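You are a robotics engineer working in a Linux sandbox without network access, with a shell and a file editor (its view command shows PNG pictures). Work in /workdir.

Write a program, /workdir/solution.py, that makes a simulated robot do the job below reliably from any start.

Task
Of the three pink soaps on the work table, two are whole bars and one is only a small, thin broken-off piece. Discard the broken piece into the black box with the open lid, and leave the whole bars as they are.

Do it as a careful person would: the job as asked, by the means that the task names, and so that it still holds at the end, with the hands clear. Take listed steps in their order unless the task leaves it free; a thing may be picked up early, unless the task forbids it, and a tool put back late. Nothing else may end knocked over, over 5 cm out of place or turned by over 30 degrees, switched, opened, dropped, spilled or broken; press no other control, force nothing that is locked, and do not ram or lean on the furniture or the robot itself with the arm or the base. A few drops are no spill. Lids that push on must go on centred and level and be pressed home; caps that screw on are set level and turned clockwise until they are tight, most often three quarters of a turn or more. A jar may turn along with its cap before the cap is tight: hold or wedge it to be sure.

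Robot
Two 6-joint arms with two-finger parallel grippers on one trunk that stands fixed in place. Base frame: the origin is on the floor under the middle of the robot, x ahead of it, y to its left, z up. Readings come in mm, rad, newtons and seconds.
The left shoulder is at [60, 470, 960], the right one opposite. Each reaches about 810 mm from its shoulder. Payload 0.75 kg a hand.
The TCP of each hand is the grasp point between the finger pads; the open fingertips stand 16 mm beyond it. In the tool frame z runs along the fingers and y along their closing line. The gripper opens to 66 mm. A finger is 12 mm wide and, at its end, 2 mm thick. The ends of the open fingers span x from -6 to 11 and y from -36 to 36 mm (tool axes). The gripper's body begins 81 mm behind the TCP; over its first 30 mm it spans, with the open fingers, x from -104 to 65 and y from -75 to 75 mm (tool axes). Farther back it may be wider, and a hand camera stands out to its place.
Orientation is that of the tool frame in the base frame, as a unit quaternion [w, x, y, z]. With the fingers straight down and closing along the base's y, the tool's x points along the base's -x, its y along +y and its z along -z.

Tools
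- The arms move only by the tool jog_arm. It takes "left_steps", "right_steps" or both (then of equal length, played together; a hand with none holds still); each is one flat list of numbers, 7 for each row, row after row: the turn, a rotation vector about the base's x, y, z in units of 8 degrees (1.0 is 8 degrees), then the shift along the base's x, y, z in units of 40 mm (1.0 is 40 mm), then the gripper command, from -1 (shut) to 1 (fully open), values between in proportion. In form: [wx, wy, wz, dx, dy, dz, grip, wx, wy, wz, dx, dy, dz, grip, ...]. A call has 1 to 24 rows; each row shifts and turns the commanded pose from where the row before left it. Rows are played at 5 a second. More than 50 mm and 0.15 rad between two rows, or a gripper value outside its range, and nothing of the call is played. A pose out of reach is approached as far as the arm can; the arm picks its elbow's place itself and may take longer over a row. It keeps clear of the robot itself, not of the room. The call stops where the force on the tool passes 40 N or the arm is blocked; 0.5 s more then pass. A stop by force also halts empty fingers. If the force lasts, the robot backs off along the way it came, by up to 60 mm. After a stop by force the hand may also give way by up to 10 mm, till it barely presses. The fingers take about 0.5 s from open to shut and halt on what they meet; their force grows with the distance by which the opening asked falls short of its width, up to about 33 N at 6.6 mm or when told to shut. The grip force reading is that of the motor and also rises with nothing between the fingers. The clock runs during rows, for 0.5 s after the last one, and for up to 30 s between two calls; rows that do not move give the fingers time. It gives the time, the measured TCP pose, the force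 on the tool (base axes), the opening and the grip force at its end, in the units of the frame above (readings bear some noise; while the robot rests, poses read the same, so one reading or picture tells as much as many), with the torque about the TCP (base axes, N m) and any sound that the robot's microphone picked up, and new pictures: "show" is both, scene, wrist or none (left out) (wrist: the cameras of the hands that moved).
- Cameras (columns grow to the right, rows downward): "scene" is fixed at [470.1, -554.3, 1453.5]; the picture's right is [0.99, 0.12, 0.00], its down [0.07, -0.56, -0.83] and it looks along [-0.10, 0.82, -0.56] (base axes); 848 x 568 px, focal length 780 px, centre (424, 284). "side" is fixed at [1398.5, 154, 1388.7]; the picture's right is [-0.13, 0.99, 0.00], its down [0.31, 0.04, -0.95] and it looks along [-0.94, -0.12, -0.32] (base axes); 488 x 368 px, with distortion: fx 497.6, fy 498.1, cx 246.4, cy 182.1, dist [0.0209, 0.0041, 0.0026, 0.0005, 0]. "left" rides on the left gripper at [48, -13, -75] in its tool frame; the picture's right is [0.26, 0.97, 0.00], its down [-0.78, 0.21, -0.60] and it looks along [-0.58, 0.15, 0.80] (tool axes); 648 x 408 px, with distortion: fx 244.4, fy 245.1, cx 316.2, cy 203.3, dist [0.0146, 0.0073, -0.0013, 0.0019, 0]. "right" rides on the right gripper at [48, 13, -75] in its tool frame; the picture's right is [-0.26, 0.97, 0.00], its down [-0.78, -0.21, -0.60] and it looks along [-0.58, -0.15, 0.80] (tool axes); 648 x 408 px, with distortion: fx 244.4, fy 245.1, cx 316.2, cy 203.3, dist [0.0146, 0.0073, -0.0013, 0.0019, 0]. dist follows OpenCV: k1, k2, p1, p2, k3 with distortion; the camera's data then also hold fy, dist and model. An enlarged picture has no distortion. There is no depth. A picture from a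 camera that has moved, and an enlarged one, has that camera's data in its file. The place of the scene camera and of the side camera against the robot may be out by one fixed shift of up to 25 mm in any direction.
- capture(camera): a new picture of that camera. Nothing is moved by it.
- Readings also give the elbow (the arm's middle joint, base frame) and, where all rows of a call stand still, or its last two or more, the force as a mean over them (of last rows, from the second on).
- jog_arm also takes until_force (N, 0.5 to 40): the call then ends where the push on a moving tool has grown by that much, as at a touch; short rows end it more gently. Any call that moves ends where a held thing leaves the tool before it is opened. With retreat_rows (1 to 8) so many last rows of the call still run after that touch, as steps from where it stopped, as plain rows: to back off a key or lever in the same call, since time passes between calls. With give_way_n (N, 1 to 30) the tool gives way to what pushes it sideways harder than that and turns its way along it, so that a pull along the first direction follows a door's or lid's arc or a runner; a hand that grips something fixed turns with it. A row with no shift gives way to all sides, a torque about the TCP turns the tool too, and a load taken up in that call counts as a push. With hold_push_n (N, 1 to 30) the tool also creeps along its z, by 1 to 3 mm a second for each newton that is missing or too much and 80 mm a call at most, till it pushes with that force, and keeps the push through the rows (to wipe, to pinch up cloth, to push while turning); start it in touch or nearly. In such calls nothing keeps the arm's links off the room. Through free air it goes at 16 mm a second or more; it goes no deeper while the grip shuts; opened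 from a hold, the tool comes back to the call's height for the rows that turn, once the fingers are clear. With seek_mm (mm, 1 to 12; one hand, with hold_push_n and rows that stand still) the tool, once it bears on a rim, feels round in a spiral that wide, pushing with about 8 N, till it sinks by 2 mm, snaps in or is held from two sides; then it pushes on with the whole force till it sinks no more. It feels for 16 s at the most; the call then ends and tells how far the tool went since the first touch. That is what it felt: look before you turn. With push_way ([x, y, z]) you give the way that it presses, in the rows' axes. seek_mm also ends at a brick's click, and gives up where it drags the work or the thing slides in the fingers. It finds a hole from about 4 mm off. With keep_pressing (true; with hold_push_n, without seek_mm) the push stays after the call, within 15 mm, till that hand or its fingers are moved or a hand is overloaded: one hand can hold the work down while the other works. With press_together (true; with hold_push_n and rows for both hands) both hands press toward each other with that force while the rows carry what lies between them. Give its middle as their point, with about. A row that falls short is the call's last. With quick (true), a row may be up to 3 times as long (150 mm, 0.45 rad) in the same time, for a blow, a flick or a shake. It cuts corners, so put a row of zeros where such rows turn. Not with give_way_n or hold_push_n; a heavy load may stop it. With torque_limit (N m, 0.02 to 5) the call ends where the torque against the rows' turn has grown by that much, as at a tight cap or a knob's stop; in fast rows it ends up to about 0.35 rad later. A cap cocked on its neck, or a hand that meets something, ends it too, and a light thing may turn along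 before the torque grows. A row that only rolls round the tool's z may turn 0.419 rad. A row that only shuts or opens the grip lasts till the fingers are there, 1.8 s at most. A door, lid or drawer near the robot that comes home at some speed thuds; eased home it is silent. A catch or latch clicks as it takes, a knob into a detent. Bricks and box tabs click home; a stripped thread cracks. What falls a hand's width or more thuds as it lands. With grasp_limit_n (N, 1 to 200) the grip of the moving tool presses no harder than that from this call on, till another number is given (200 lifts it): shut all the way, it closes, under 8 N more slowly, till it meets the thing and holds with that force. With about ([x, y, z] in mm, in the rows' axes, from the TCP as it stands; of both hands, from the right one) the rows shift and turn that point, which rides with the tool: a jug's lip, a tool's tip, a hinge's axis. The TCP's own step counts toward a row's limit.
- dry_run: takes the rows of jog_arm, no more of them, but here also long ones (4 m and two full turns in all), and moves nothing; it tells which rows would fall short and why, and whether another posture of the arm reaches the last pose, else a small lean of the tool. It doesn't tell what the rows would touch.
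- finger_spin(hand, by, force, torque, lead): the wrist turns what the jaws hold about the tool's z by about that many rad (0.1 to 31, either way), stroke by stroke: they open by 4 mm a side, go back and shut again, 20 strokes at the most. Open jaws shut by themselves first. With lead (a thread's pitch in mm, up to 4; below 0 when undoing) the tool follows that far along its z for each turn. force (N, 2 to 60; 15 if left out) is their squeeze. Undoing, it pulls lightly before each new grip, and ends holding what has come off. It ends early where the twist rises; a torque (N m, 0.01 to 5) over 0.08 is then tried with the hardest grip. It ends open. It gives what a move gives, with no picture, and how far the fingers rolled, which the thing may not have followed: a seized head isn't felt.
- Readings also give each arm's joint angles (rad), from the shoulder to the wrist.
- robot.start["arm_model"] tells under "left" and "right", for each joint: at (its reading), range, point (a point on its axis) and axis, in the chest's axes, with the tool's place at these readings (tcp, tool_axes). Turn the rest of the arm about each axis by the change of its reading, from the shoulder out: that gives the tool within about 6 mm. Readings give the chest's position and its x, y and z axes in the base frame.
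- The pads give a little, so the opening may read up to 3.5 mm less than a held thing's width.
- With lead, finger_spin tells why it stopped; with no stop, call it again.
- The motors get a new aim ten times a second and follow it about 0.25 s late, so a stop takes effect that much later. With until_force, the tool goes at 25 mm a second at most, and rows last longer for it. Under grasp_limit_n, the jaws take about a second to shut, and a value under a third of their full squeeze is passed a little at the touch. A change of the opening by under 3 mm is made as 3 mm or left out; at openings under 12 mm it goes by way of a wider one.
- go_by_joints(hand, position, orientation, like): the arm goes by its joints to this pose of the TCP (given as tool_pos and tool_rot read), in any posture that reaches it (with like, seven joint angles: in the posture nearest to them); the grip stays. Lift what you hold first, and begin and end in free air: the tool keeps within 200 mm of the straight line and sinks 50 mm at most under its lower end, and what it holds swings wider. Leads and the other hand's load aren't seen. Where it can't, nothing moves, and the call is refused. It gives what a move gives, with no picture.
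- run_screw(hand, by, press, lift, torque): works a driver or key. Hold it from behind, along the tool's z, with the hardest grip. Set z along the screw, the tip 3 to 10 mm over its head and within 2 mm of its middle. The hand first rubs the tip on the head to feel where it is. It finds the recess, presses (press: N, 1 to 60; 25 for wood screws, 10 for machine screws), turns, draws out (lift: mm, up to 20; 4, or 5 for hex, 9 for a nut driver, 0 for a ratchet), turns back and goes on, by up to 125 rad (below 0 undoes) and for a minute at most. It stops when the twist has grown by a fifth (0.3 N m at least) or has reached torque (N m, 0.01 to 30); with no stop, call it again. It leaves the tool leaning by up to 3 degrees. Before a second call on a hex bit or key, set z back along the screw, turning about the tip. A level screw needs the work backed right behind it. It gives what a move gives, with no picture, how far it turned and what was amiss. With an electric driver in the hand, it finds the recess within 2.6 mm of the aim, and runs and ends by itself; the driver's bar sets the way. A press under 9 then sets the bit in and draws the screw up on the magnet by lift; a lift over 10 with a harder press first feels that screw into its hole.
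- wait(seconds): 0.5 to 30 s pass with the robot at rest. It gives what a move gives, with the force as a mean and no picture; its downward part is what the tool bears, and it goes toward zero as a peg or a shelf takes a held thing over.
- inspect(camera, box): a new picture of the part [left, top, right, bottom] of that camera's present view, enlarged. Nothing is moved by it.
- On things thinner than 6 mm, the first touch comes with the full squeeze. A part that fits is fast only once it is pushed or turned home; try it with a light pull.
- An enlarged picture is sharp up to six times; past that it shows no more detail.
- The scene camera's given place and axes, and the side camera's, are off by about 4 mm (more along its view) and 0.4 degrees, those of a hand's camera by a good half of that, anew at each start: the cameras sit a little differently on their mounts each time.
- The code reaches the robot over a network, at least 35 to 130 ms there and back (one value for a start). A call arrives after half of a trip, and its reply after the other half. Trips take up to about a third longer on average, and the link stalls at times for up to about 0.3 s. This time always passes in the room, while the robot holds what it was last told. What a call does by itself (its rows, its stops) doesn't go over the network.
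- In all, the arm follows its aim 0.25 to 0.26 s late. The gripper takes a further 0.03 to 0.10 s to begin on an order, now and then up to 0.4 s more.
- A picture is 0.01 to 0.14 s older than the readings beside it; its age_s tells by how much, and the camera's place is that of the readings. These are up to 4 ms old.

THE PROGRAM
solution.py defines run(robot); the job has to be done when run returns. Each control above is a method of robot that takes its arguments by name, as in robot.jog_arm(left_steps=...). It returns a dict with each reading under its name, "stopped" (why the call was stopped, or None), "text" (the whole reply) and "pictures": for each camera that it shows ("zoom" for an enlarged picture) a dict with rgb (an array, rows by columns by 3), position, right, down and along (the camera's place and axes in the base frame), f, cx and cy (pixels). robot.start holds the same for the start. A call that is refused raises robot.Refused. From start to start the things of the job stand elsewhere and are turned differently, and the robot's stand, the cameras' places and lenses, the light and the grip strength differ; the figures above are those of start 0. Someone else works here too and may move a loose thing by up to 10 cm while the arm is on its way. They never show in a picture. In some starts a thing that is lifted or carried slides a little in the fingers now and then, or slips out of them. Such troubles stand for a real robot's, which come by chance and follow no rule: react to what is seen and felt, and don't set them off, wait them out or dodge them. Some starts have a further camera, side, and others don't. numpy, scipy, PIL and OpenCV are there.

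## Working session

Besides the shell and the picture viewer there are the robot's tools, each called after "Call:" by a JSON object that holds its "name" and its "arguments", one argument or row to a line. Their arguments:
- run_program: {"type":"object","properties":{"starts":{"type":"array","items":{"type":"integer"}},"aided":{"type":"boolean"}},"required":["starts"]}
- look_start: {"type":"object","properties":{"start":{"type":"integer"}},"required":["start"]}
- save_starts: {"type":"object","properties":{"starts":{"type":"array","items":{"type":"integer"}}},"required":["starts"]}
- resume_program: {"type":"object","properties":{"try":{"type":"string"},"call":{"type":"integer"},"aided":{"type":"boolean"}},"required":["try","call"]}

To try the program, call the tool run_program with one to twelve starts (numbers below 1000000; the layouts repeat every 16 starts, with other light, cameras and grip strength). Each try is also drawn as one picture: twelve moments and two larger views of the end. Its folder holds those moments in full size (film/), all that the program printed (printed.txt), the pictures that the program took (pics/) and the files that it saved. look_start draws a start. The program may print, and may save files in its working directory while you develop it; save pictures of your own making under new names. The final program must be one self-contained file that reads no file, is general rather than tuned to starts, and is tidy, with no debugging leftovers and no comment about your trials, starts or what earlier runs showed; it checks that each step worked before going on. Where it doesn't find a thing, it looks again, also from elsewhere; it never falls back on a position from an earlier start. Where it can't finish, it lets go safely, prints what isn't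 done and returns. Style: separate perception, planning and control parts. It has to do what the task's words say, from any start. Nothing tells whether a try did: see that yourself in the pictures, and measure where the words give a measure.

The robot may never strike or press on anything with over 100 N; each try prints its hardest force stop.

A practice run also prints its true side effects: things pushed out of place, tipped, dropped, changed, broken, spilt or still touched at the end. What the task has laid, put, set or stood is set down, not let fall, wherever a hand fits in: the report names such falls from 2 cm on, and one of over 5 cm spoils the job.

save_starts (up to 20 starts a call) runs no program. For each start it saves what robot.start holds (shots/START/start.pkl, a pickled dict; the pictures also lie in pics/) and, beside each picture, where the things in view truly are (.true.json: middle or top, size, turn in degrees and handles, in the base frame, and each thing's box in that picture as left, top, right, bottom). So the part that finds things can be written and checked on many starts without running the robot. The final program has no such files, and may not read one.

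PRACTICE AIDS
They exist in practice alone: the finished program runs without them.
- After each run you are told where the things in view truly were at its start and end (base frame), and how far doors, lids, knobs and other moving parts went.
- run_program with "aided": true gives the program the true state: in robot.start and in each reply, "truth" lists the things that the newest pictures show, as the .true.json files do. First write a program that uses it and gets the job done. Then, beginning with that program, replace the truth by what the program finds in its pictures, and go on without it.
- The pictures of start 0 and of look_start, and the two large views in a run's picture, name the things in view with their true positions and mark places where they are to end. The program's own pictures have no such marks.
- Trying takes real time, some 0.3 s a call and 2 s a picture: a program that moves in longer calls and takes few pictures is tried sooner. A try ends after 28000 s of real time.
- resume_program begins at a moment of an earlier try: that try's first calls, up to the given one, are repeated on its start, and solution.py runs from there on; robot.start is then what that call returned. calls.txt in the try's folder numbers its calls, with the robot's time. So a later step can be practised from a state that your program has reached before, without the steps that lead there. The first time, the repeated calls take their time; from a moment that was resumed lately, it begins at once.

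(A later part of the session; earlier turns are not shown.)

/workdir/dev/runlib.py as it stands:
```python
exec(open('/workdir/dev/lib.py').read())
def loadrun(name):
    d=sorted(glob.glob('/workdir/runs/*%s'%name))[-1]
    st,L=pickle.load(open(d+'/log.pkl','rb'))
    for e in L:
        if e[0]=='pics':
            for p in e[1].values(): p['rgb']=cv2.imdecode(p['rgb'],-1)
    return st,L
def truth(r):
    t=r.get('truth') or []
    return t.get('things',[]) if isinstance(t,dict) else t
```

```bash
cd /workdir && cat src/d_ctrl.py src/e_job.py; cat dev/hook.py; cat dev/build.sh
```

```text
# ======================================================================================
# Control
# ======================================================================================

ROW_UNITS = np.array([40.0] * 3 + [np.radians(8)] * 3)
FAST, CARRY, SLOW = 0.9, 0.7, 0.25      # the longest row, in the units of a row
LIFT_LEAD = 22.0                        # by how much the aim has to lead a rising hand, against friction


class Setback(Exception):
    """A step did not work."""


class Arms:
    """Moves the arms, and keeps the newest readings and what each hand was last told."""

    def __init__(self, robot, world):
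        self.robot, self.world, self.reading = robot, world, robot.start
        self.aim = {hand: self.read(hand) for hand in HANDS}
        self.grip = {hand: 2 * min(self.opening(hand) / FULL_OPENING, 1.0) - 1 for hand in HANDS}

    def read(self, hand):
        return tool_pose(self.reading, hand)

    def pose(self, hand):
        return self.world.true_pose(hand, self.read(hand))

    def opening(self, hand):
        return self.reading[hand + "_gripper_width"]

    def _jog(self, steps, show="none"):
        """Play rows of shifts and turns, given for each hand that takes part."""
        rows = {hand + "_steps": np.c_[np.roll(step / ROW_UNITS, 3, axis=1), np.full(len(step), self.grip[hand])]
                .ravel().tolist() for hand, step in steps.items()}
        try:
            self.reading = self.robot.jog_arm(show=show, **rows)
        except self.robot.Refused as refusal:
            raise Setback(f"a move was refused ({refusal})") from refusal
        for hand, step in steps.items():
            for row in step:
                self.aim[hand] = self.aim[hand].stepped(row)
            if self.reading["stopped"] or np.linalg.norm(self.aim[hand].p - self.read(hand).p) > 60:
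                self.aim[hand] = self.read(hand)
        if self.reading["stopped"]:
            raise Setback(f"the arm stopped ({self.reading['stopped']})")

    def _lead(self, hand, path, pace):
        """Lead the hand's aim along a dense path that begins at it, starting and ending gently."""
        steps = path[:-1].step_to(path[1:]) / ROW_UNITS
        lengths = np.maximum(np.linalg.norm(steps[:, :3], axis=1), np.linalg.norm(steps[:, 3:], axis=1))
        done = np.r_[0, np.cumsum(lengths + 1e-9)]
        rows = max(2, np.ceil(1.3 * done[-1] / pace))
        calls = int(np.ceil(rows / 23))
        speeds = np.minimum(np.sin(np.linspace(0, np.pi, int(np.ceil(rows / calls)) + 2)[1:-1]), 0.6)
        for call in range(calls):
            marks = (call + np.r_[0, np.cumsum(speeds)] / speeds.sum()) / calls * done[-1]
            stops = path[np.abs(done - marks[:, None]).argmin(axis=1)]
            self._jog({hand: np.vstack([stops[:-1].step_to(stops[1:]), np.zeros(6)])})

    def follow(self, hand, path, pace):
        """Move along a dense path of poses as they are read, which begins where the hand is."""
        lag = self.read(hand).step_to(self.aim[hand])
        leads = [np.clip(lag[2], 0, LIFT_LEAD)]
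        for rise in np.diff(path.p[:, 2]):
            leads.append(np.clip(leads[-1] + 3 * rise, 0, LIFT_LEAD))
        lag[2] -= leads[0]
        self._lead(hand, path.stepped(np.linspace(1, 0, len(leads))[:, None] * lag).shifted(np.outer(leads, UP)), pace)

    def settle(self, hand, goal, tolerance, press=np.inf):
        """Bring the hand straight to a true pose, making up for friction.  Returns whether it had to move.

        press: how much farther down it is told to go if it stays above the goal.
        """
        goal = self.world.read_pose(hand, goal)
        lowest = self.aim[hand].p[2] + min(goal.p[2] - self.read(hand).p[2], 0) - press
        for attempt in range(7):
            miss = self.read(hand).step_to(goal)
            miss[2] = max(miss[2], lowest - self.aim[hand].p[2])
            if np.linalg.norm(miss[:3]) < tolerance and np.linalg.norm(miss[3:]) < 0.015 * tolerance:
                return attempt > 0
            self._lead(hand, self.aim[hand].line_to(self.aim[hand].stepped(miss)), SLOW)
        return True

    def set_opening(self, hand, opening):
        self.grip[hand] = float(np.clip(2 * opening / FULL_OPENING - 1, -1, 1))
        self._jog({hand: np.zeros((3, 6))})

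    def pictures(self, cameras):
        """New pictures of these cameras, of which one at least is a hand's, with the robot at rest."""
        hands = [camera for camera in cameras if camera in HANDS]
        self._jog({hand: np.zeros((1, 6)) for hand in hands}, "wrist")
        return {camera: (self.reading if camera in hands else self.robot.capture(camera=camera))["pictures"][camera]
                for camera in cameras}

# ======================================================================================
# The job
# ======================================================================================

ROUNDS = 14
EMPTY = 6.0      # an opening under which shut fingers hold nothing
LOOKOUTS = {"left": Pose(np.array([270.0, 310, 1140]), leaning(-0.6, 0.25, 0.0)),
            "right": Pose(np.array([270.0, -310, 1140]), leaning(0.9, 0.25, 0.0))}


class Job:
    """Find the piece, pick it up, let it into the box and see it there; after a setback, go on from what is seen."""

    def __init__(self, robot):
        self.world = World(robot.start)
        self.planner = Planner(self.world)
        self.arms = Arms(robot, self.world)
        self.fixed = [camera for camera in robot.start["pictures"] if camera not in HANDS]
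        self.held = None          # the gripper that holds the piece
        self.lifted = False       # whether the piece has ever left the table
        self.parked = set()
        self.hand = None          # the hand that worked last

    # ---- looking ----

    def take_in(self, pictures, thorough):
        views = {camera: self.world.view(camera, picture, self.arms.reading) for camera, picture in pictures.items()}
        if self.held:
            hand = self.held.hand
            load, sight = fit_load(views[hand], self.held.load, self.world.rng)
            if sight > 0.2:
                self.held = replace(self.held, load=load)
            for view in views.values():
                view.hide(self.arms.pose(hand).then(self.held.load).apply(PIECE.hulls[0]))
        self.world.observe(list(views.values()), [name for name in SHAPES if not (self.held and name == "piece")],
                           thorough)

    def look(self, *cameras, thorough=False):
        pictures = self.arms.pictures(cameras)
        if self.lost_hold():
            raise Setback("the piece slipped out of the fingers")
        self.take_in(pictures, thorough)

    def lost_hold(self):
        lost = self.held is not None and self.arms.opening(self.held.hand) < EMPTY
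        if lost:
            self.held = None
        return lost

    def search(self, spots, found, tries):
        """Look at these spots from one place after another until found() holds."""
        for _ in range(tries):
            for hand in HANDS:
                spots = spots[~self.world.visible(hand, spots)[0]]
            if found() or not len(spots):
                break
            options = {hand: self.planner.viewpoint(hand, self.arms.opening(hand), spots, self.arms.pose(hand))
                       for hand in HANDS}
            hand = min(HANDS, key=lambda name: options[name][0])
            if options[hand][0] >= IMPOSSIBLE:
                break
            self.take_turn(hand)
            self.travel(hand, options[hand][1])
            self.look("scene", hand, thorough=True)
        return found()

    def survey(self):
        """Look over the table with every camera, and from further places while something is missing."""
        for hand in HANDS:
            self.park(hand)
        self.look(*self.fixed, *HANDS, thorough=True)
        self.search(table_top(45), lambda: len(self.world.things) == len(SHAPES), 4)

    def seen_in_box(self):
        return "box" in self.world.things and self.world.pink_in_box(self.hand) > 200

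    def piece_on_table(self):
        return "box" in self.world.things and max(self.world.sight(camera, "piece") for camera in ("scene", self.hand)) > 0.3

    def discarded(self):
        """Find the piece.  True if it lies in the box, False if on the table."""
        if self.hand:
            self.back_out(self.hand)
            self.arms.set_opening(self.hand, FULL_OPENING)
            self.look("scene", self.hand, thorough=True)
            if self.piece_on_table():
                return False
        if self.lifted and "box" in self.world.things:
            if self.search(box_floor(self.world.things["box"], 10), self.seen_in_box, 3):
                return True
        self.survey()
        for name in ("box", "piece"):
            if name not in self.world.things:
                raise Setback(f"the {name} is nowhere to be seen")
        return False

    # ---- moving ----

    def gripper(self, hand):
        return self.held if self.held and self.held.hand == hand else Gripper(hand, self.arms.opening(hand))

    def back_out(self, hand):
        """Draw a hand straight back if it is close to anything."""
        here = self.arms.pose(hand)
        if self.planner.clearance(self.gripper(hand), here[None])[0] < 18:
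            goal = self.world.read_pose(hand, self.planner.escape(self.gripper(hand), here))
            self.arms.follow(hand, self.arms.read(hand).line_to(goal), 2 * SLOW)

    def travel(self, hand, goal):
        self.parked.discard(hand)
        path, clear = self.planner.route(self.gripper(hand), self.arms.read(hand), self.world.read_pose(hand, goal))
        if not clear:
            raise Setback(f"the {hand} hand has no clear way")
        self.arms.follow(hand, path, CARRY if self.held else FAST)

    def park(self, hand):
        if hand not in self.parked:
            self.back_out(hand)
            self.travel(hand, LOOKOUTS[hand])
            self.parked.add(hand)

    def take_turn(self, hand):
        """Give one hand the room over the table."""
        self.park(other_hand(hand))
        self.back_out(hand)
        self.hand = hand

    def approach(self, plan, tolerance):
        """Bring the hand to a plan's pose in stages, and correct it after each by what its camera shows."""
        hand, goal = plan.gripper.hand, plan.pose(self.world)
        self.travel(hand, plan.pose(self.world, STANDOFF))
        moved = True
        for back in (STANDOFF, 32, 12, 0, 0, 0):
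            if moved:
                self.look("scene", hand)
            if plan.target not in self.world.things:
                raise Setback(f"the {plan.target} is no longer where it was")
            change = goal.step_to(plan.pose(self.world))
            if np.linalg.norm(change[:3]) > 15 or np.linalg.norm(change[3:]) > 0.3:
                raise Setback(f"the {plan.target} is no longer where it was")
            plan = plan.carrying(self.held) if self.held else plan
            goal = plan.pose(self.world)
            if not self.planner.still_good(plan):
                raise Setback("there is less room than was planned for")
            moved = self.arms.settle(hand, plan.pose(self.world, back), tolerance + back / 14, np.inf if back else 3.0)
            if not moved and not back:
                break
        if np.linalg.norm(goal.p - self.arms.pose(hand).p) > 2.5 * tolerance:
            raise Setback(f"the {hand} hand did not get to its place")

    # ---- the steps ----

    def pick(self, grasp):
        hand = grasp.gripper.hand
        self.take_turn(hand)
        self.arms.set_opening(hand, grasp.gripper.opening)
        self.approach(grasp, 2.0)
        holding = grasp.gripper.closed_on(self.arms.pose(hand).relative(self.world.things["piece"].pose))
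        self.arms.set_opening(hand, 0.0)
        if not 10 < self.arms.opening(hand) < PIECE_SIZE[0] + 3:
            self.arms.set_opening(hand, grasp.gripper.opening)
            raise Setback("the fingers did not close on the piece")
        self.held, self.lifted = replace(holding, opening=self.arms.opening(hand) + 1.5), True
        self.back_out(hand)
        self.look("scene", hand)

    def let_go(self, plan):
        self.approach(plan, 2.5)
        self.arms.set_opening(self.held.hand, self.held.opened().opening)
        self.held = None

    def work(self):
        """One round of the job.  Returns whether it is done."""
        if self.held:
            self.back_out(self.hand)
            self.look("scene", self.hand, thorough=True)
            if "box" not in self.world.things:
                self.survey()
            release = self.planner.release(self.held)
        elif self.discarded():
            return True
        else:
            grasp, release = self.planner.choose()
            if grasp.cost >= IMPOSSIBLE:
                self.hand = None
                raise Setback("no hand can get at both the piece and the box")
            self.pick(grasp)
        if release and release.cost < IMPOSSIBLE:
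            self.let_go(release.carrying(self.held))
        else:
            self.let_go(self.planner.set_down(self.held, other_hand(self.hand)))
        return False

    def run(self):
        pictures = self.arms.reading["pictures"]
        self.take_in({camera: pictures[camera] for camera in self.fixed}, True)
        self.take_in(pictures, True)
        done = False
        for _ in range(ROUNDS):
            try:
                done = self.work()
            except Setback as setback:
                print(f"Setback: {setback}.")
                self.lost_hold()
            if done:
                break
        for hand in HANDS:
            self.park(hand)
        print("Done: the broken piece lies in the box." if done else "Not done: the piece was not seen in the box.")


def run(robot):
    Job(robot).run()

# ---- development logging ----
import pickle as _pickle, time as _time, traceback as _tb
_LOG = []
_NOTES = []
_S = {}
np.set_printoptions(precision=1, suppress=True, linewidth=200)
def _note(*a):
    _NOTES.append("%6.1f " % _S.get("t", 0) + " ".join(("%.2f" % x) if isinstance(x, float) else str(x) for x in a))
_jog0, _obs0, _run0 = Arms._jog, World.observe, run
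def _jog(self, steps, show="none"):
    try:
        _jog0(self, steps, show)
    finally:
        _S["t"] = self.reading["time_s"]; _S["arms"] = self
        _LOG.append(("jog", {h: s.copy() for h, s in steps.items()}, {h: (a.p, a.R) for h, a in self.aim.items()},
                     {k: v for k, v in self.reading.items() if k != "pictures"},
                     {h: (self.pose(h).p, self.pose(h).R) for h in HANDS}))
Arms._jog = _jog
_pic0 = Arms.pictures
def _pictures(self, cameras):
    out = _pic0(self, cameras)
    _S["k"] = _S.get("k", 0) + 1
    _LOG.append(("pics", {c: {**p, "rgb": cv2.imencode(".png", np.ascontiguousarray(p["rgb"]))[1]} for c, p in out.items()},
                 {k: v for k, v in self.reading.items() if k != "pictures"}))
    return out
Arms.pictures = _pictures
def _observe(self, views, names=tuple(SHAPES), thorough=False):
    t0 = _time.process_time(); before = dict(self.things)
    _obs0(self, views, names, thorough)
    job = _S["job"]
    _LOG.append(("obs", [(v.camera, v.frame.p, v.frame.R, v.offset.shift, v.offset.rotvec, np.packbits(v.open)) for v in views],
                 {n: (t.p.copy(), t.yaw) for n, t in self.things.items()}, list(names), thorough, _time.process_time() - t0,
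                 job.held and (job.held.hand, job.held.load.p, job.held.load.R), {h: (job.arms.pose(h).p, job.arms.pose(h).R) for h in HANDS}))
    h = [v for v in views if v.camera in HANDS]
    _note("look", _S.get("k", 0), "".join(v.camera[0] for v in views), "T" if thorough else "-", "%.1fs" % (_time.process_time() - t0),
          "new", [n for n, t in self.things.items() if before.get(n) is not t], "gone", [n for n in before if n not in self.things],
          " ".join("%s:%s" % (n[0] + n[-1], "/".join("%.2f" % self.sight(v.camera, n) for v in views)) for n in ("piece", "box", "machine") if n in self.things),
          "doubt", " ".join("%.1f" % self.doubt(v.camera, v.mount, n) for v in h for n in ("piece", "box") if n in self.things))
World.observe = _observe
def _wrap(cls, name, show):
    f = getattr(cls, name)
    def g(*a, **k):
        t0 = _time.process_time(); out = f(*a, **k)
        _note(name, "%.1fs" % (_time.process_time() - t0), *show(a, out)); return out
    setattr(cls, name, g)
def _plan(a, p):
    P = p.pose(a[0].world); h = p.gripper.hand
    return (h, "cost", p.cost, "open %.0f tilt %.0f" % (p.gripper.opening, np.degrees(np.arccos(-P.R[2, 2]))), "cam", "up" if P.R[2, 0] > 0 else "down", "rel", p.tool.p,
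            "str", float(a[0].world.arms[h].stretch(P)), "clr", float(a[0].clearance(p.gripper, P[None], True)[0]))
for _n in ("grasp", "release", "set_down"): _wrap(Planner, _n, _plan)
_wrap(Planner, "choose", lambda a, o: (o[0].gripper.hand, o[0].cost, "direct" if o[1] else "RELAY"))
_wrap(Planner, "viewpoint", lambda a, o: (a[1], len(a[3]), o[0], o[1].p))
_wrap(Planner, "route", lambda a, o: (a[1].hand, o[1], "len %.0f" % np.linalg.norm(np.diff(o[0].p, axis=0), axis=1).sum(), "clr", float(a[0].clearance(a[1], Pose(np.array([a[0].world.true_pose(a[1].hand, o[0][i]).p for i in range(0, 200, 8)]), np.array([a[0].world.true_pose(a[1].hand, o[0][i]).R for i in range(0, 200, 8)]))).min())))
_wrap(World, "pink_in_box", lambda a, o: (a[1], o, "of", 4 * int(a[0].visible(a[1], box_floor(a[0].things["box"], 2.0)).sum())))
_wrap(Arms, "settle", lambda a, o: (o, "miss", a[0].pose(a[1]).step_to(a[2]) * [1, 1, 1, 57, 57, 57], "F", np.array(a[0].reading[a[1] + "_force"])))
_wrap(Arms, "set_opening", lambda a, o: (a[1], float(a[2]), float(a[0].opening(a[1]))))
_fl0 = fit_load
def fit_load(view, load, rng):
    out = _fl0(view, load, rng)
    _note("load", out[0].p + out[0].R @ PIECE.core, "turned", np.degrees(load.step_to(out[0])[3:]), "sight", out[1]); return out
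_init0 = Job.__init__
def _init(self, robot):
    _init0(self, robot); _S["job"] = self
Job.__init__ = _init
_print0 = print
def print(*a):
    _note("PRINT", *a); _print0("[%.0f s]" % _S.get("t", 0), *a)
def run(robot):
    try:
        _run0(robot)
    except Exception:
        print(_tb.format_exc()[-900:])
    finally:
        _pickle.dump((robot.start, _LOG), open("log.pkl", "wb"))
        open("notes.txt", "w").write("\n".join(_NOTES) + "\n")
#!/bin/sh
cd /workdir && cat src/*.py > solution.py && [ "$1" = dev ] && cat dev/hook.py >> solution.py
python -m py_compile /workdir/solution.py && wc -l /workdir/solution.py
```

```bash
cd /workdir && ls runs/008_start2 runs/008_start2/film && python dev/acc.py 008_start2; cat dev/acc.py; cat dev/show.py; cat dev/lay.py; python dev/lay.py
```

```text
runs/008_start2:
calls.txt
film
film.png
log.pkl
notes.txt
pics
printed.txt
solution.py

runs/008_start2/film:
00_0s.png
01_31s.png
02_46s.png
03_56s.png
04_67s.png
05_78s.png
06_98s.png
07_106s.png
08_119s.png
09_135s.png
10_160s.png
11_171s.png
== 008_start2
 0 t=  0 box/common [-9.7 33.9  0.1] byaw 2.8 piece err [-1.9 -0.  -0.6] true [438.  92. 847.] 0
 0 t=  0 box/common [-5.9 15.8 -0.1] byaw 2.9 piece err [-2.5  2.9 -1.7] true [438.  92. 847.] 0
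 1 t= 13 box/common [-2.5 10.8 -0.1] byaw 2.3 piece err [ 1.1 -0.3  0.6] true [438.  92. 847.] 0
 2 t= 37 box/common [  3.4 -35.6   0. ] byaw -1.0 piece err [-3.8 47.5  0.4] true [438.  92. 847.] 0
 3 t= 41 box/common [  3.  -34.2   0. ] byaw -0.5 piece err [-3.4 46.2  0.4] true [438.  92. 847.] 0
 4 t= 46 box/common [  2.8 -33.6  -0. ] byaw -0.4 piece err [-2.9 46.   0.3] true [438.  92. 847.] 0
 5 t= 48 box/common [  2.8 -33.9  -0. ] byaw -0.6 piece err [-3.1 46.3  0.3] true [438.  92. 847.] 0
 6 t= 51 box/common [  2.6 -33.8  -0. ] byaw -0.4 piece err [-3.2 46.6  0.3] true [438.  92. 847.] 0
 7 t= 56 box/common [  2.6 -33.6  -0.1] byaw -0.5 HELD err [-1.8 45.3 -1.2] tilt est 2 true 4 true in box frame [  81.5 -127.7   73. ]
 8 t= 65 box/common [  2.4 -33.1  -0. ] byaw -0.4 HELD err [-5.8 44.9 -2.8] tilt est 55 true 61 true in box frame [ 43.  -21.3 161. ]
 9 t= 67 box/common [  2.4 -33.   -0. ] byaw -0.3 HELD err [-4.7 44.6 -3.2] tilt est 57 true 63 true in box frame [ 38.9 -17.8 171. ]
10 t= 72 box/common [  1.6 -32.2  -0. ] byaw -1.3 HELD err [-4.3 44.2 -3.5] tilt est 58 true 65 true in box frame [ 38.5  -0.6 140. ]
11 t= 74 box/common [ -1.2 -28.6  -0. ] byaw -6.4 HELD err [-1.9 40.8 -3.3] tilt est 58 true 64 true in box frame [ 36.    1.6 126. ]
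12 t= 78 box/common [ -6.2 -23.5  -0. ] byaw -9.4 HELD err [ 3.3 36.2 -2.3] tilt est 59 true 65 true in box frame [ 36.3   1.9 126. ]
13 t= 83 box/common [ -6.4 -23.7  -0.1] byaw -9.4 HELD err [ 3.  36.6 -1.4] tilt est 57 true 65 true in box frame [ 35.4   1.6 125. ]
14 t= 90 box/common [26.6 11.7  0.1] byaw -4.2 HELD err [-32.3   1.1  -0.6] tilt est 55 true 66 true in box frame [  9.7 -39.6 164. ]
15 t= 99 box/common [26.4 11.9  0.1] byaw -4.0 HELD err [-31.    1.4  -1.6] tilt est 59 true 68 true in box frame [-19.8 -19.1 175. ]
16 t=101 box/common [26.2 12.2  0.1] byaw -3.9 HELD err [-31.1   1.2  -1.3] tilt est 61 true 69 true in box frame [-20.  -11.5 168. ]
17 t=106 box/common [17.6  4.3  0.3] byaw -1.6 HELD err [-8.6  5.9  1.9] tilt est 57 true 69 true in box frame [-12.5   2.6 131. ]
18 t=110 box/common [17.8  3.2  0.4] byaw -0.7 HELD err [-2.4  1.2  1.5] tilt est 53 true 70 true in box frame [ -0.9  -2.7 110. ]
19 t=113 box/common [18.2  3.1  0.4] byaw -0.4 HELD err [0.8 0.1 6. ] tilt est 25 true 70 true in box frame [  0.   -4.5 102. ]
20 t=120 box/common [18.4  3.1  0.4] byaw -0.3 HELD err [ 1.9 -1.9 11.1] tilt est 5 true 70 true in box frame [-0.8 -7.2 95. ]
21 t=123 box/common [33.4 -3.9  0.4] byaw 1.8 HELD err [-17.7   9.6  -1.7] tilt est 17 true 69 true in box frame [ -5.9 -41.  143. ]
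22 t=141 box/common [ -0.2 -34.4   0.3] HELD err [11.2 37.   1.6] tilt est 46 true 16 true in box frame [ -5.3 -23.5 211. ]
23 t=145 box/common [ -0.3 -34.4   0.3] HELD err [11.7 35.6  1. ] tilt est 32 true 13 true in box frame [ -0.7 -56.4 267. ]
24 t=160 box/common [-3.1  9.1  0.1] byaw 1.5 HELD err [16.9 -2.9  1.7] tilt est 17 true 40 true in box frame [ -55.6 -376.1  275. ]
exec(open('/workdir/dev/runlib.py').read())
for name in sys.argv[1:]:
  st,L=loadrun(name); k=0; r=st; print('==',name)
  for e in L:
    if e[0]=='pics': k+=1; r=e[2]
    if e[0]!='obs': continue
    T=truth(r); tb=[t for t in T if t['name']=='cotton pad box']; tp=[t for t in T if t['name']=='soap end']
    est=e[2]; line='%2d t=%3.0f'%(k,r['time_s'])
    ref=[]
    for n,(p,y) in est.items():
        c=[np.array(t['centre'][:2]+[840.]) for t in T if t['name']=={'box':'cotton pad box'}.get(n,'soap bar' if 'bar' in n else '')]
        if c:
            d=min((p-x for x in c),key=np.linalg.norm)
            if np.linalg.norm(d)<40: ref.append((n,d))
    if not ref: continue
    common=dict(ref).get('box',ref[0][1])
    line+=' box/common %s'%common
    if tb and 'box' in est: line+=' byaw %.1f'%((np.degrees(est['box'][1])-tb[0]['yaw']+180)%360-180)
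    if tp:
        c=np.array(tp[0]['centre'])
        if e[6]:
            P=Pose(*e[7][e[6][0]]).then(Pose(*e[6][1:])); pc=P.apply(PIECE.core[None])[0]
            line+=' HELD err %s tilt est %.0f true %s'%(pc-c-common,np.degrees(np.arccos(abs(P.R[2,2]))),tp[0]['tilt'])
            if tb: line+=' true in box frame %s'%Thing(BOX,np.array(tb[0]['centre'][:2]+[840.]),np.radians(tb[0]['yaw'])).pose.local(c)
        elif 'piece' in est: line+=' piece err %s true %s %s'%(est['piece'][0]+[0,0,7]-c-common,c,tp[0]['tilt'])
        else: line+=' no piece; true %s'%c
    print(line)
exec(open('/workdir/dev/runlib.py').read())
st,L=loadrun(sys.argv[1]); cams=sys.argv[2].split(','); sel=eval(sys.argv[3]) if len(sys.argv)>3 else None
ims=[];k=0
for i,e in enumerate(L):
    if e[0]!='pics': continue
    k+=1
    if sel is not None and k not in sel: continue
    o=L[i+1] if i+1<len(L) and L[i+1][0]=='obs' else None
    for c,p in e[1].items():
        if c not in cams: continue
        v=View(c,p,e[2]); th=[]
        if o:
            for vc,fp,fR,sh,rv,op in o[1]:
                if vc==c:
                    v.frame=Pose(fp,fR); th=[Thing(SHAPES[n],pp,y) for n,(pp,y) in o[2].items()]
                    v.open=np.unpackbits(op)[:v.open.size].reshape(v.open.shape)
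        im=overlay(v,th)
        if o and o[6]:
            px=v.project(Pose(*o[7][o[6][0]]).then(Pose(*o[6][1:])).apply(PIECE.hulls[0]))[0]
            cv2.polylines(im,[cv2.convexHull(np.round(px*16).astype(np.int32))],True,(0,0,255),1,cv2.LINE_AA,4)
        im=cv2.resize(im,(648,408),interpolation=cv2.INTER_AREA)
        cv2.putText(im,'%d %s t=%.0f'%(k,c,e[2]['time_s']),(4,16),0,0.55,(0,255,255),2); ims.append(im)
sheet(ims,3 if len(ims)>4 else 2)
exec(open('/workdir/dev/lib.py').read())
for s in range(16):
    d,T=load(s)
    print(s,list(d['pictures']),' | '.join('%s %s %s'%(t['name'][-8:],np.round(t.get('pivot',t['centre'])[:2]).astype(int),t.get('yaw','')) for t in T if 'lid' not in t['name'] and 'dial' not in t['name']), np.round(d['pictures']['scene']['position']).astype(int))
d,T=load(0)
print(d['arm_model']['left'])
0 ['scene', 'right', 'left', 'side'] soap end [385 154] -123.0 |  pad box [570 -34] 24.0 | soap bar [400 230] 90.0 | soap bar [400 -20] 160.0 | ne crank [620 280]  [ 470 -554 1454]
1 ['scene', 'right', 'left', 'side'] soap end [504   0] 19.0 |  pad box [523 -99] 23.0 | soap bar [400 -70] 160.0 | soap bar [400 180] 90.0 | ne crank [620 230]  | n napkin [ 519 -429]  [ 936  -27 1479]
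2 ['scene', 'right', 'left', 'side'] soap end [438  92] 127.0 |  pad box [571 100] -118.0 | soap bar [450 180] 90.0 | soap bar [450 -70] 160.0 | ne crank [670 230]  [ 748  533 1443]
3 ['scene', 'right', 'left', 'side'] soap end [408 116] 47.0 |  pad box [618 159] 15.0 | soap bar [450 230] 90.0 | soap bar [450 -20] 160.0 | ne crank [670 280]  | n napkin [ 569 -379]  [ 836 -575 1628]
4 ['scene', 'right', 'left', 'side'] soap end [559 101] 55.0 |  pad box [605 -91] -74.0 | soap bar [450 -70] 160.0 | soap bar [450 180] 90.0 | ne crank [670 230]  [ 645 -544 1460]
5 ['scene', 'right', 'left', 'side'] soap end [366  25] 21.0 |  pad box [562 -22] 155.0 | soap bar [400 130] 90.0 | soap bar [ 400 -120] 160.0 | ne crank [620 180]  [ 564  423 1620]
6 ['scene', 'right', 'left', 'side'] soap end [496 205] -152.0 |  pad box [563  25] 25.0 | soap bar [400  30] 160.0 | soap bar [400 280] 90.0 | ne crank [620 330]  [ 956  103 1498]
7 ['scene', 'right', 'left', 'side'] soap end [362  97] -62.0 |  pad box [ 573 -144] -13.0 | soap bar [400 180] 90.0 | soap bar [400 -70] 160.0 | ne crank [620 230]  [ 201 -888 1723]
8 ['scene', 'right', 'left', 'side'] soap end [410 110] -2.0 |  pad box [586  51] -42.0 | soap bar [450 230] 90.0 | soap bar [450 -20] 160.0 | ne crank [670 280]  [ 867 -195 1522]
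9 ['scene', 'right', 'left', 'side'] soap end [364  78] -151.0 |  pad box [567   0] -134.0 | soap bar [400 -70] 160.0 | soap bar [400 180] 90.0 | ne crank [620 230]  [ 866  354 1442]
10 ['scene', 'right', 'left', 'side'] soap end [368  43] -125.0 |  pad box [528 -94] 125.0 | soap bar [400 -70] 160.0 | soap bar [400 180] 90.0 | ne crank [620 230]  | n napkin [ 519 -429]  [ 743 -263 1604]
11 ['scene', 'right', 'left', 'side'] soap end [485  11] -97.0 |  pad box [ 561 -155] -56.0 | soap bar [ 400 -120] 160.0 | soap bar [400 130] 90.0 | ne crank [620 180]  [ 683 -405 1605]
12 ['scene', 'right', 'left', 'side'] soap end [470  61] -19.0 |  pad box [599   0] 35.0 | soap bar [450 180] 90.0 | soap bar [450 -70] 160.0 | ne crank [670 230]  [1310  136 1615]
13 ['scene', 'right', 'left', 'side'] soap end [424  28] -154.0 |  pad box [525  34] 112.0 | soap bar [400 -70] 160.0 | soap bar [400 180] 90.0 | ne crank [620 230]  [ 702 -170 1620]
14 ['scene', 'right', 'left', 'side'] soap end [452  84] 79.0 |  pad box [535 -97] -103.0 | soap bar [400 -70] 160.0 | soap bar [400 180] 90.0 | ne crank [620 230]  [ 681  306 1597]
15 ['scene', 'right', 'left', 'side'] soap end [531  64] -172.0 |  pad box [549 -84] 40.0 | soap bar [400 -70] 160.0 | soap bar [400 180] 90.0 | ne crank [620 230]  [1105  337 1744]
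{'at': [0.86848, 0.11065, 0.0, 1.20375, -0.0007, 1.84028, 0.86638], 'range': [[-3.05433, 3.05433], [-1.81514, 1.22173], [0.0, 0.0], [0.03491, 3.10669], [-3.05433, 3.05433], [-1.8326, 2.19911], [-3.05433, 3.05433]], 'point': [[60.0, 470.0, -48.0], [60.0, 470.0, 0.0], [60.0, 470.0, 0.0], [119.6, 399.5, 291.6], [244.6, 251.9, 342.3], [307.1, 178.0, 367.7], [306.3, 179.1, 263.0]], 'axis': [[0.0, 0.0, -1.0], [0.7633, 0.646, 0.0], [0.0, 0.0, 0.0], [0.7633, 0.646, 0.0], [-0.6249, 0.7383, -0.2537], [0.7632, 0.6462, 0.0006], [0.0079, -0.0103, 0.9999]], 'slides': [False, False, False, False, False, False, False], 'tcp': [305.6, 180.1, 168.0], 'tool_axes': [[-1.0, 0.001, 0.0072], [0.0011, 0.9999, 0.0103], [-0.0071, 0.0103, -0.9999]]}
```

View /workdir/runs/008_start2/film.png

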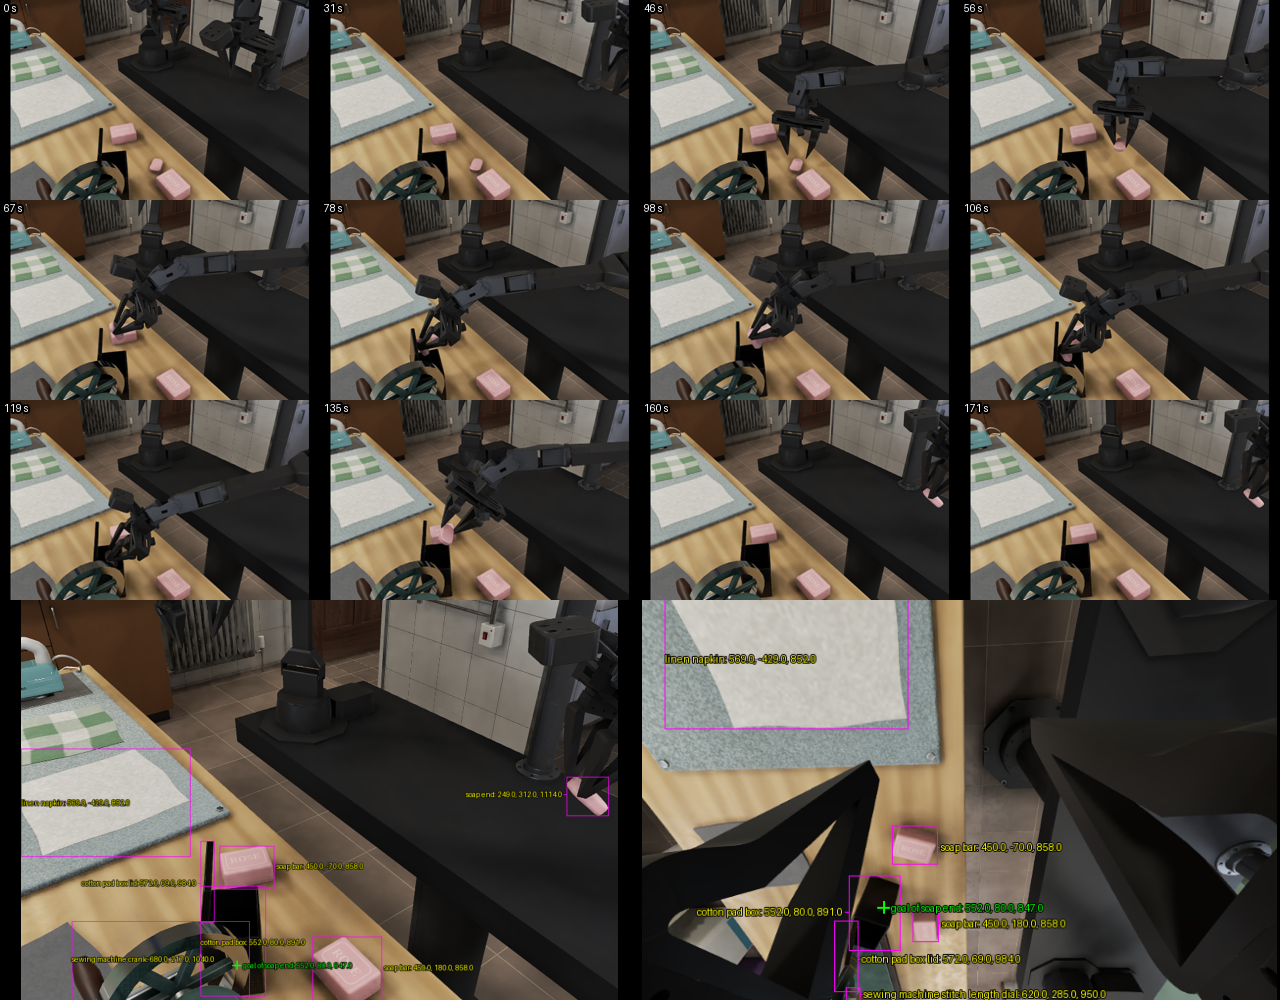

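```bash
cd /workdir && python dev/show.py 008_start2 left,scene "[1,2,4,8,10,12]"; cat dev/runlib.py dev/lib.py
```

```text
exec(open('/workdir/dev/lib.py').read())
def loadrun(name):
    d=sorted(glob.glob('/workdir/runs/*%s'%name))[-1]
    st,L=pickle.load(open(d+'/log.pkl','rb'))
    for e in L:
        if e[0]=='pics':
            for p in e[1].values(): p['rgb']=cv2.imdecode(p['rgb'],-1)
    return st,L
def truth(r):
    t=r.get('truth') or []
    return t.get('things',[]) if isinstance(t,dict) else t
import glob,sys,pickle,json
exec(''.join(open(f).read() for f in sorted(glob.glob('/workdir/src/*.py'))))
sys.path.insert(0,'/workdir/dev')
from common import load
np.set_printoptions(precision=1,suppress=True,linewidth=200)
def true_things(T):
    out=[]
    for t in T:
        if t['name'] in('soap end','soap bar','cotton pad box'):
            sh={'soap end':PIECE,'soap bar':BAR,'cotton pad box':BOX}[t['name']]
            out.append(Thing(sh,np.array(t['centre'][:2]+[840.]),np.radians(t['yaw']+(90 if sh is PIECE else 0))))
    return out
def overlay(v,things,k=1,gamma=0.7):
    im=(255*(v.rgb[:,:,::-1]/255.)**gamma).astype(np.uint8)
    im=cv2.resize(im,None,fx=k,fy=k,interpolation=cv2.INTER_CUBIC)
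    cs,_=cv2.findContours(v.open,cv2.RETR_LIST,cv2.CHAIN_APPROX_SIMPLE)
    cv2.drawContours(im,[(c*k).astype(np.int32) for c in cs],-1,(255,128,0),1)
    for t in things:
        for _,px in v.hulls(t):
            cv2.polylines(im,[np.round(np.clip((px+.5)*k-.5,-3000,3000)*16).astype(np.int32)],True,{'piece':(0,0,255),'bar':(0,255,0),'box':(0,255,255)}.get(t.shape.name,(255,0,255)),1,cv2.LINE_AA,4)
    return im
def sheet(ims,cols,fn='/workdir/dev/v.png',size=None):
    if size: ims=[cv2.resize(i,size,interpolation=cv2.INTER_AREA) for i in ims]
    while len(ims)%cols: ims.append(np.zeros_like(ims[0]))
    cv2.imwrite(fn,np.vstack([np.hstack(ims[i:i+cols]) for i in range(0,len(ims),cols)]))
def errors(w,T,skip=()):
    tr=true_things(T); out={}
    cr=[t for t in T if 'crank' in t['name']]
    if cr: tr.append(Thing(MACHINE,np.array(cr[0]['pivot'][:2]+[840.]),0.))
    for n,t in w.things.items():
        c=[x for x in tr if x.shape is t.shape]
        if not c: continue
        x=min(c,key=lambda x:np.linalg.norm(x.p-t.p))
        per=360 if t.shape in(BOX,MACHINE) else 180
        out[n]=np.r_[t.p-x.p,(np.degrees(t.yaw-x.yaw)+per/2)%per-per/2]
    m=np.median([e[:2] for n,e in out.items() if n!='machine'],0) if out else np.zeros(2)
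    return ' '.join(['common %s'%m]+['%s%s'%(n[0]+n[-1],np.round(out[n]-np.r_[m,0,0]).astype(int)) if n in out else n+':NONE' for n in SHAPES if n not in skip])
```

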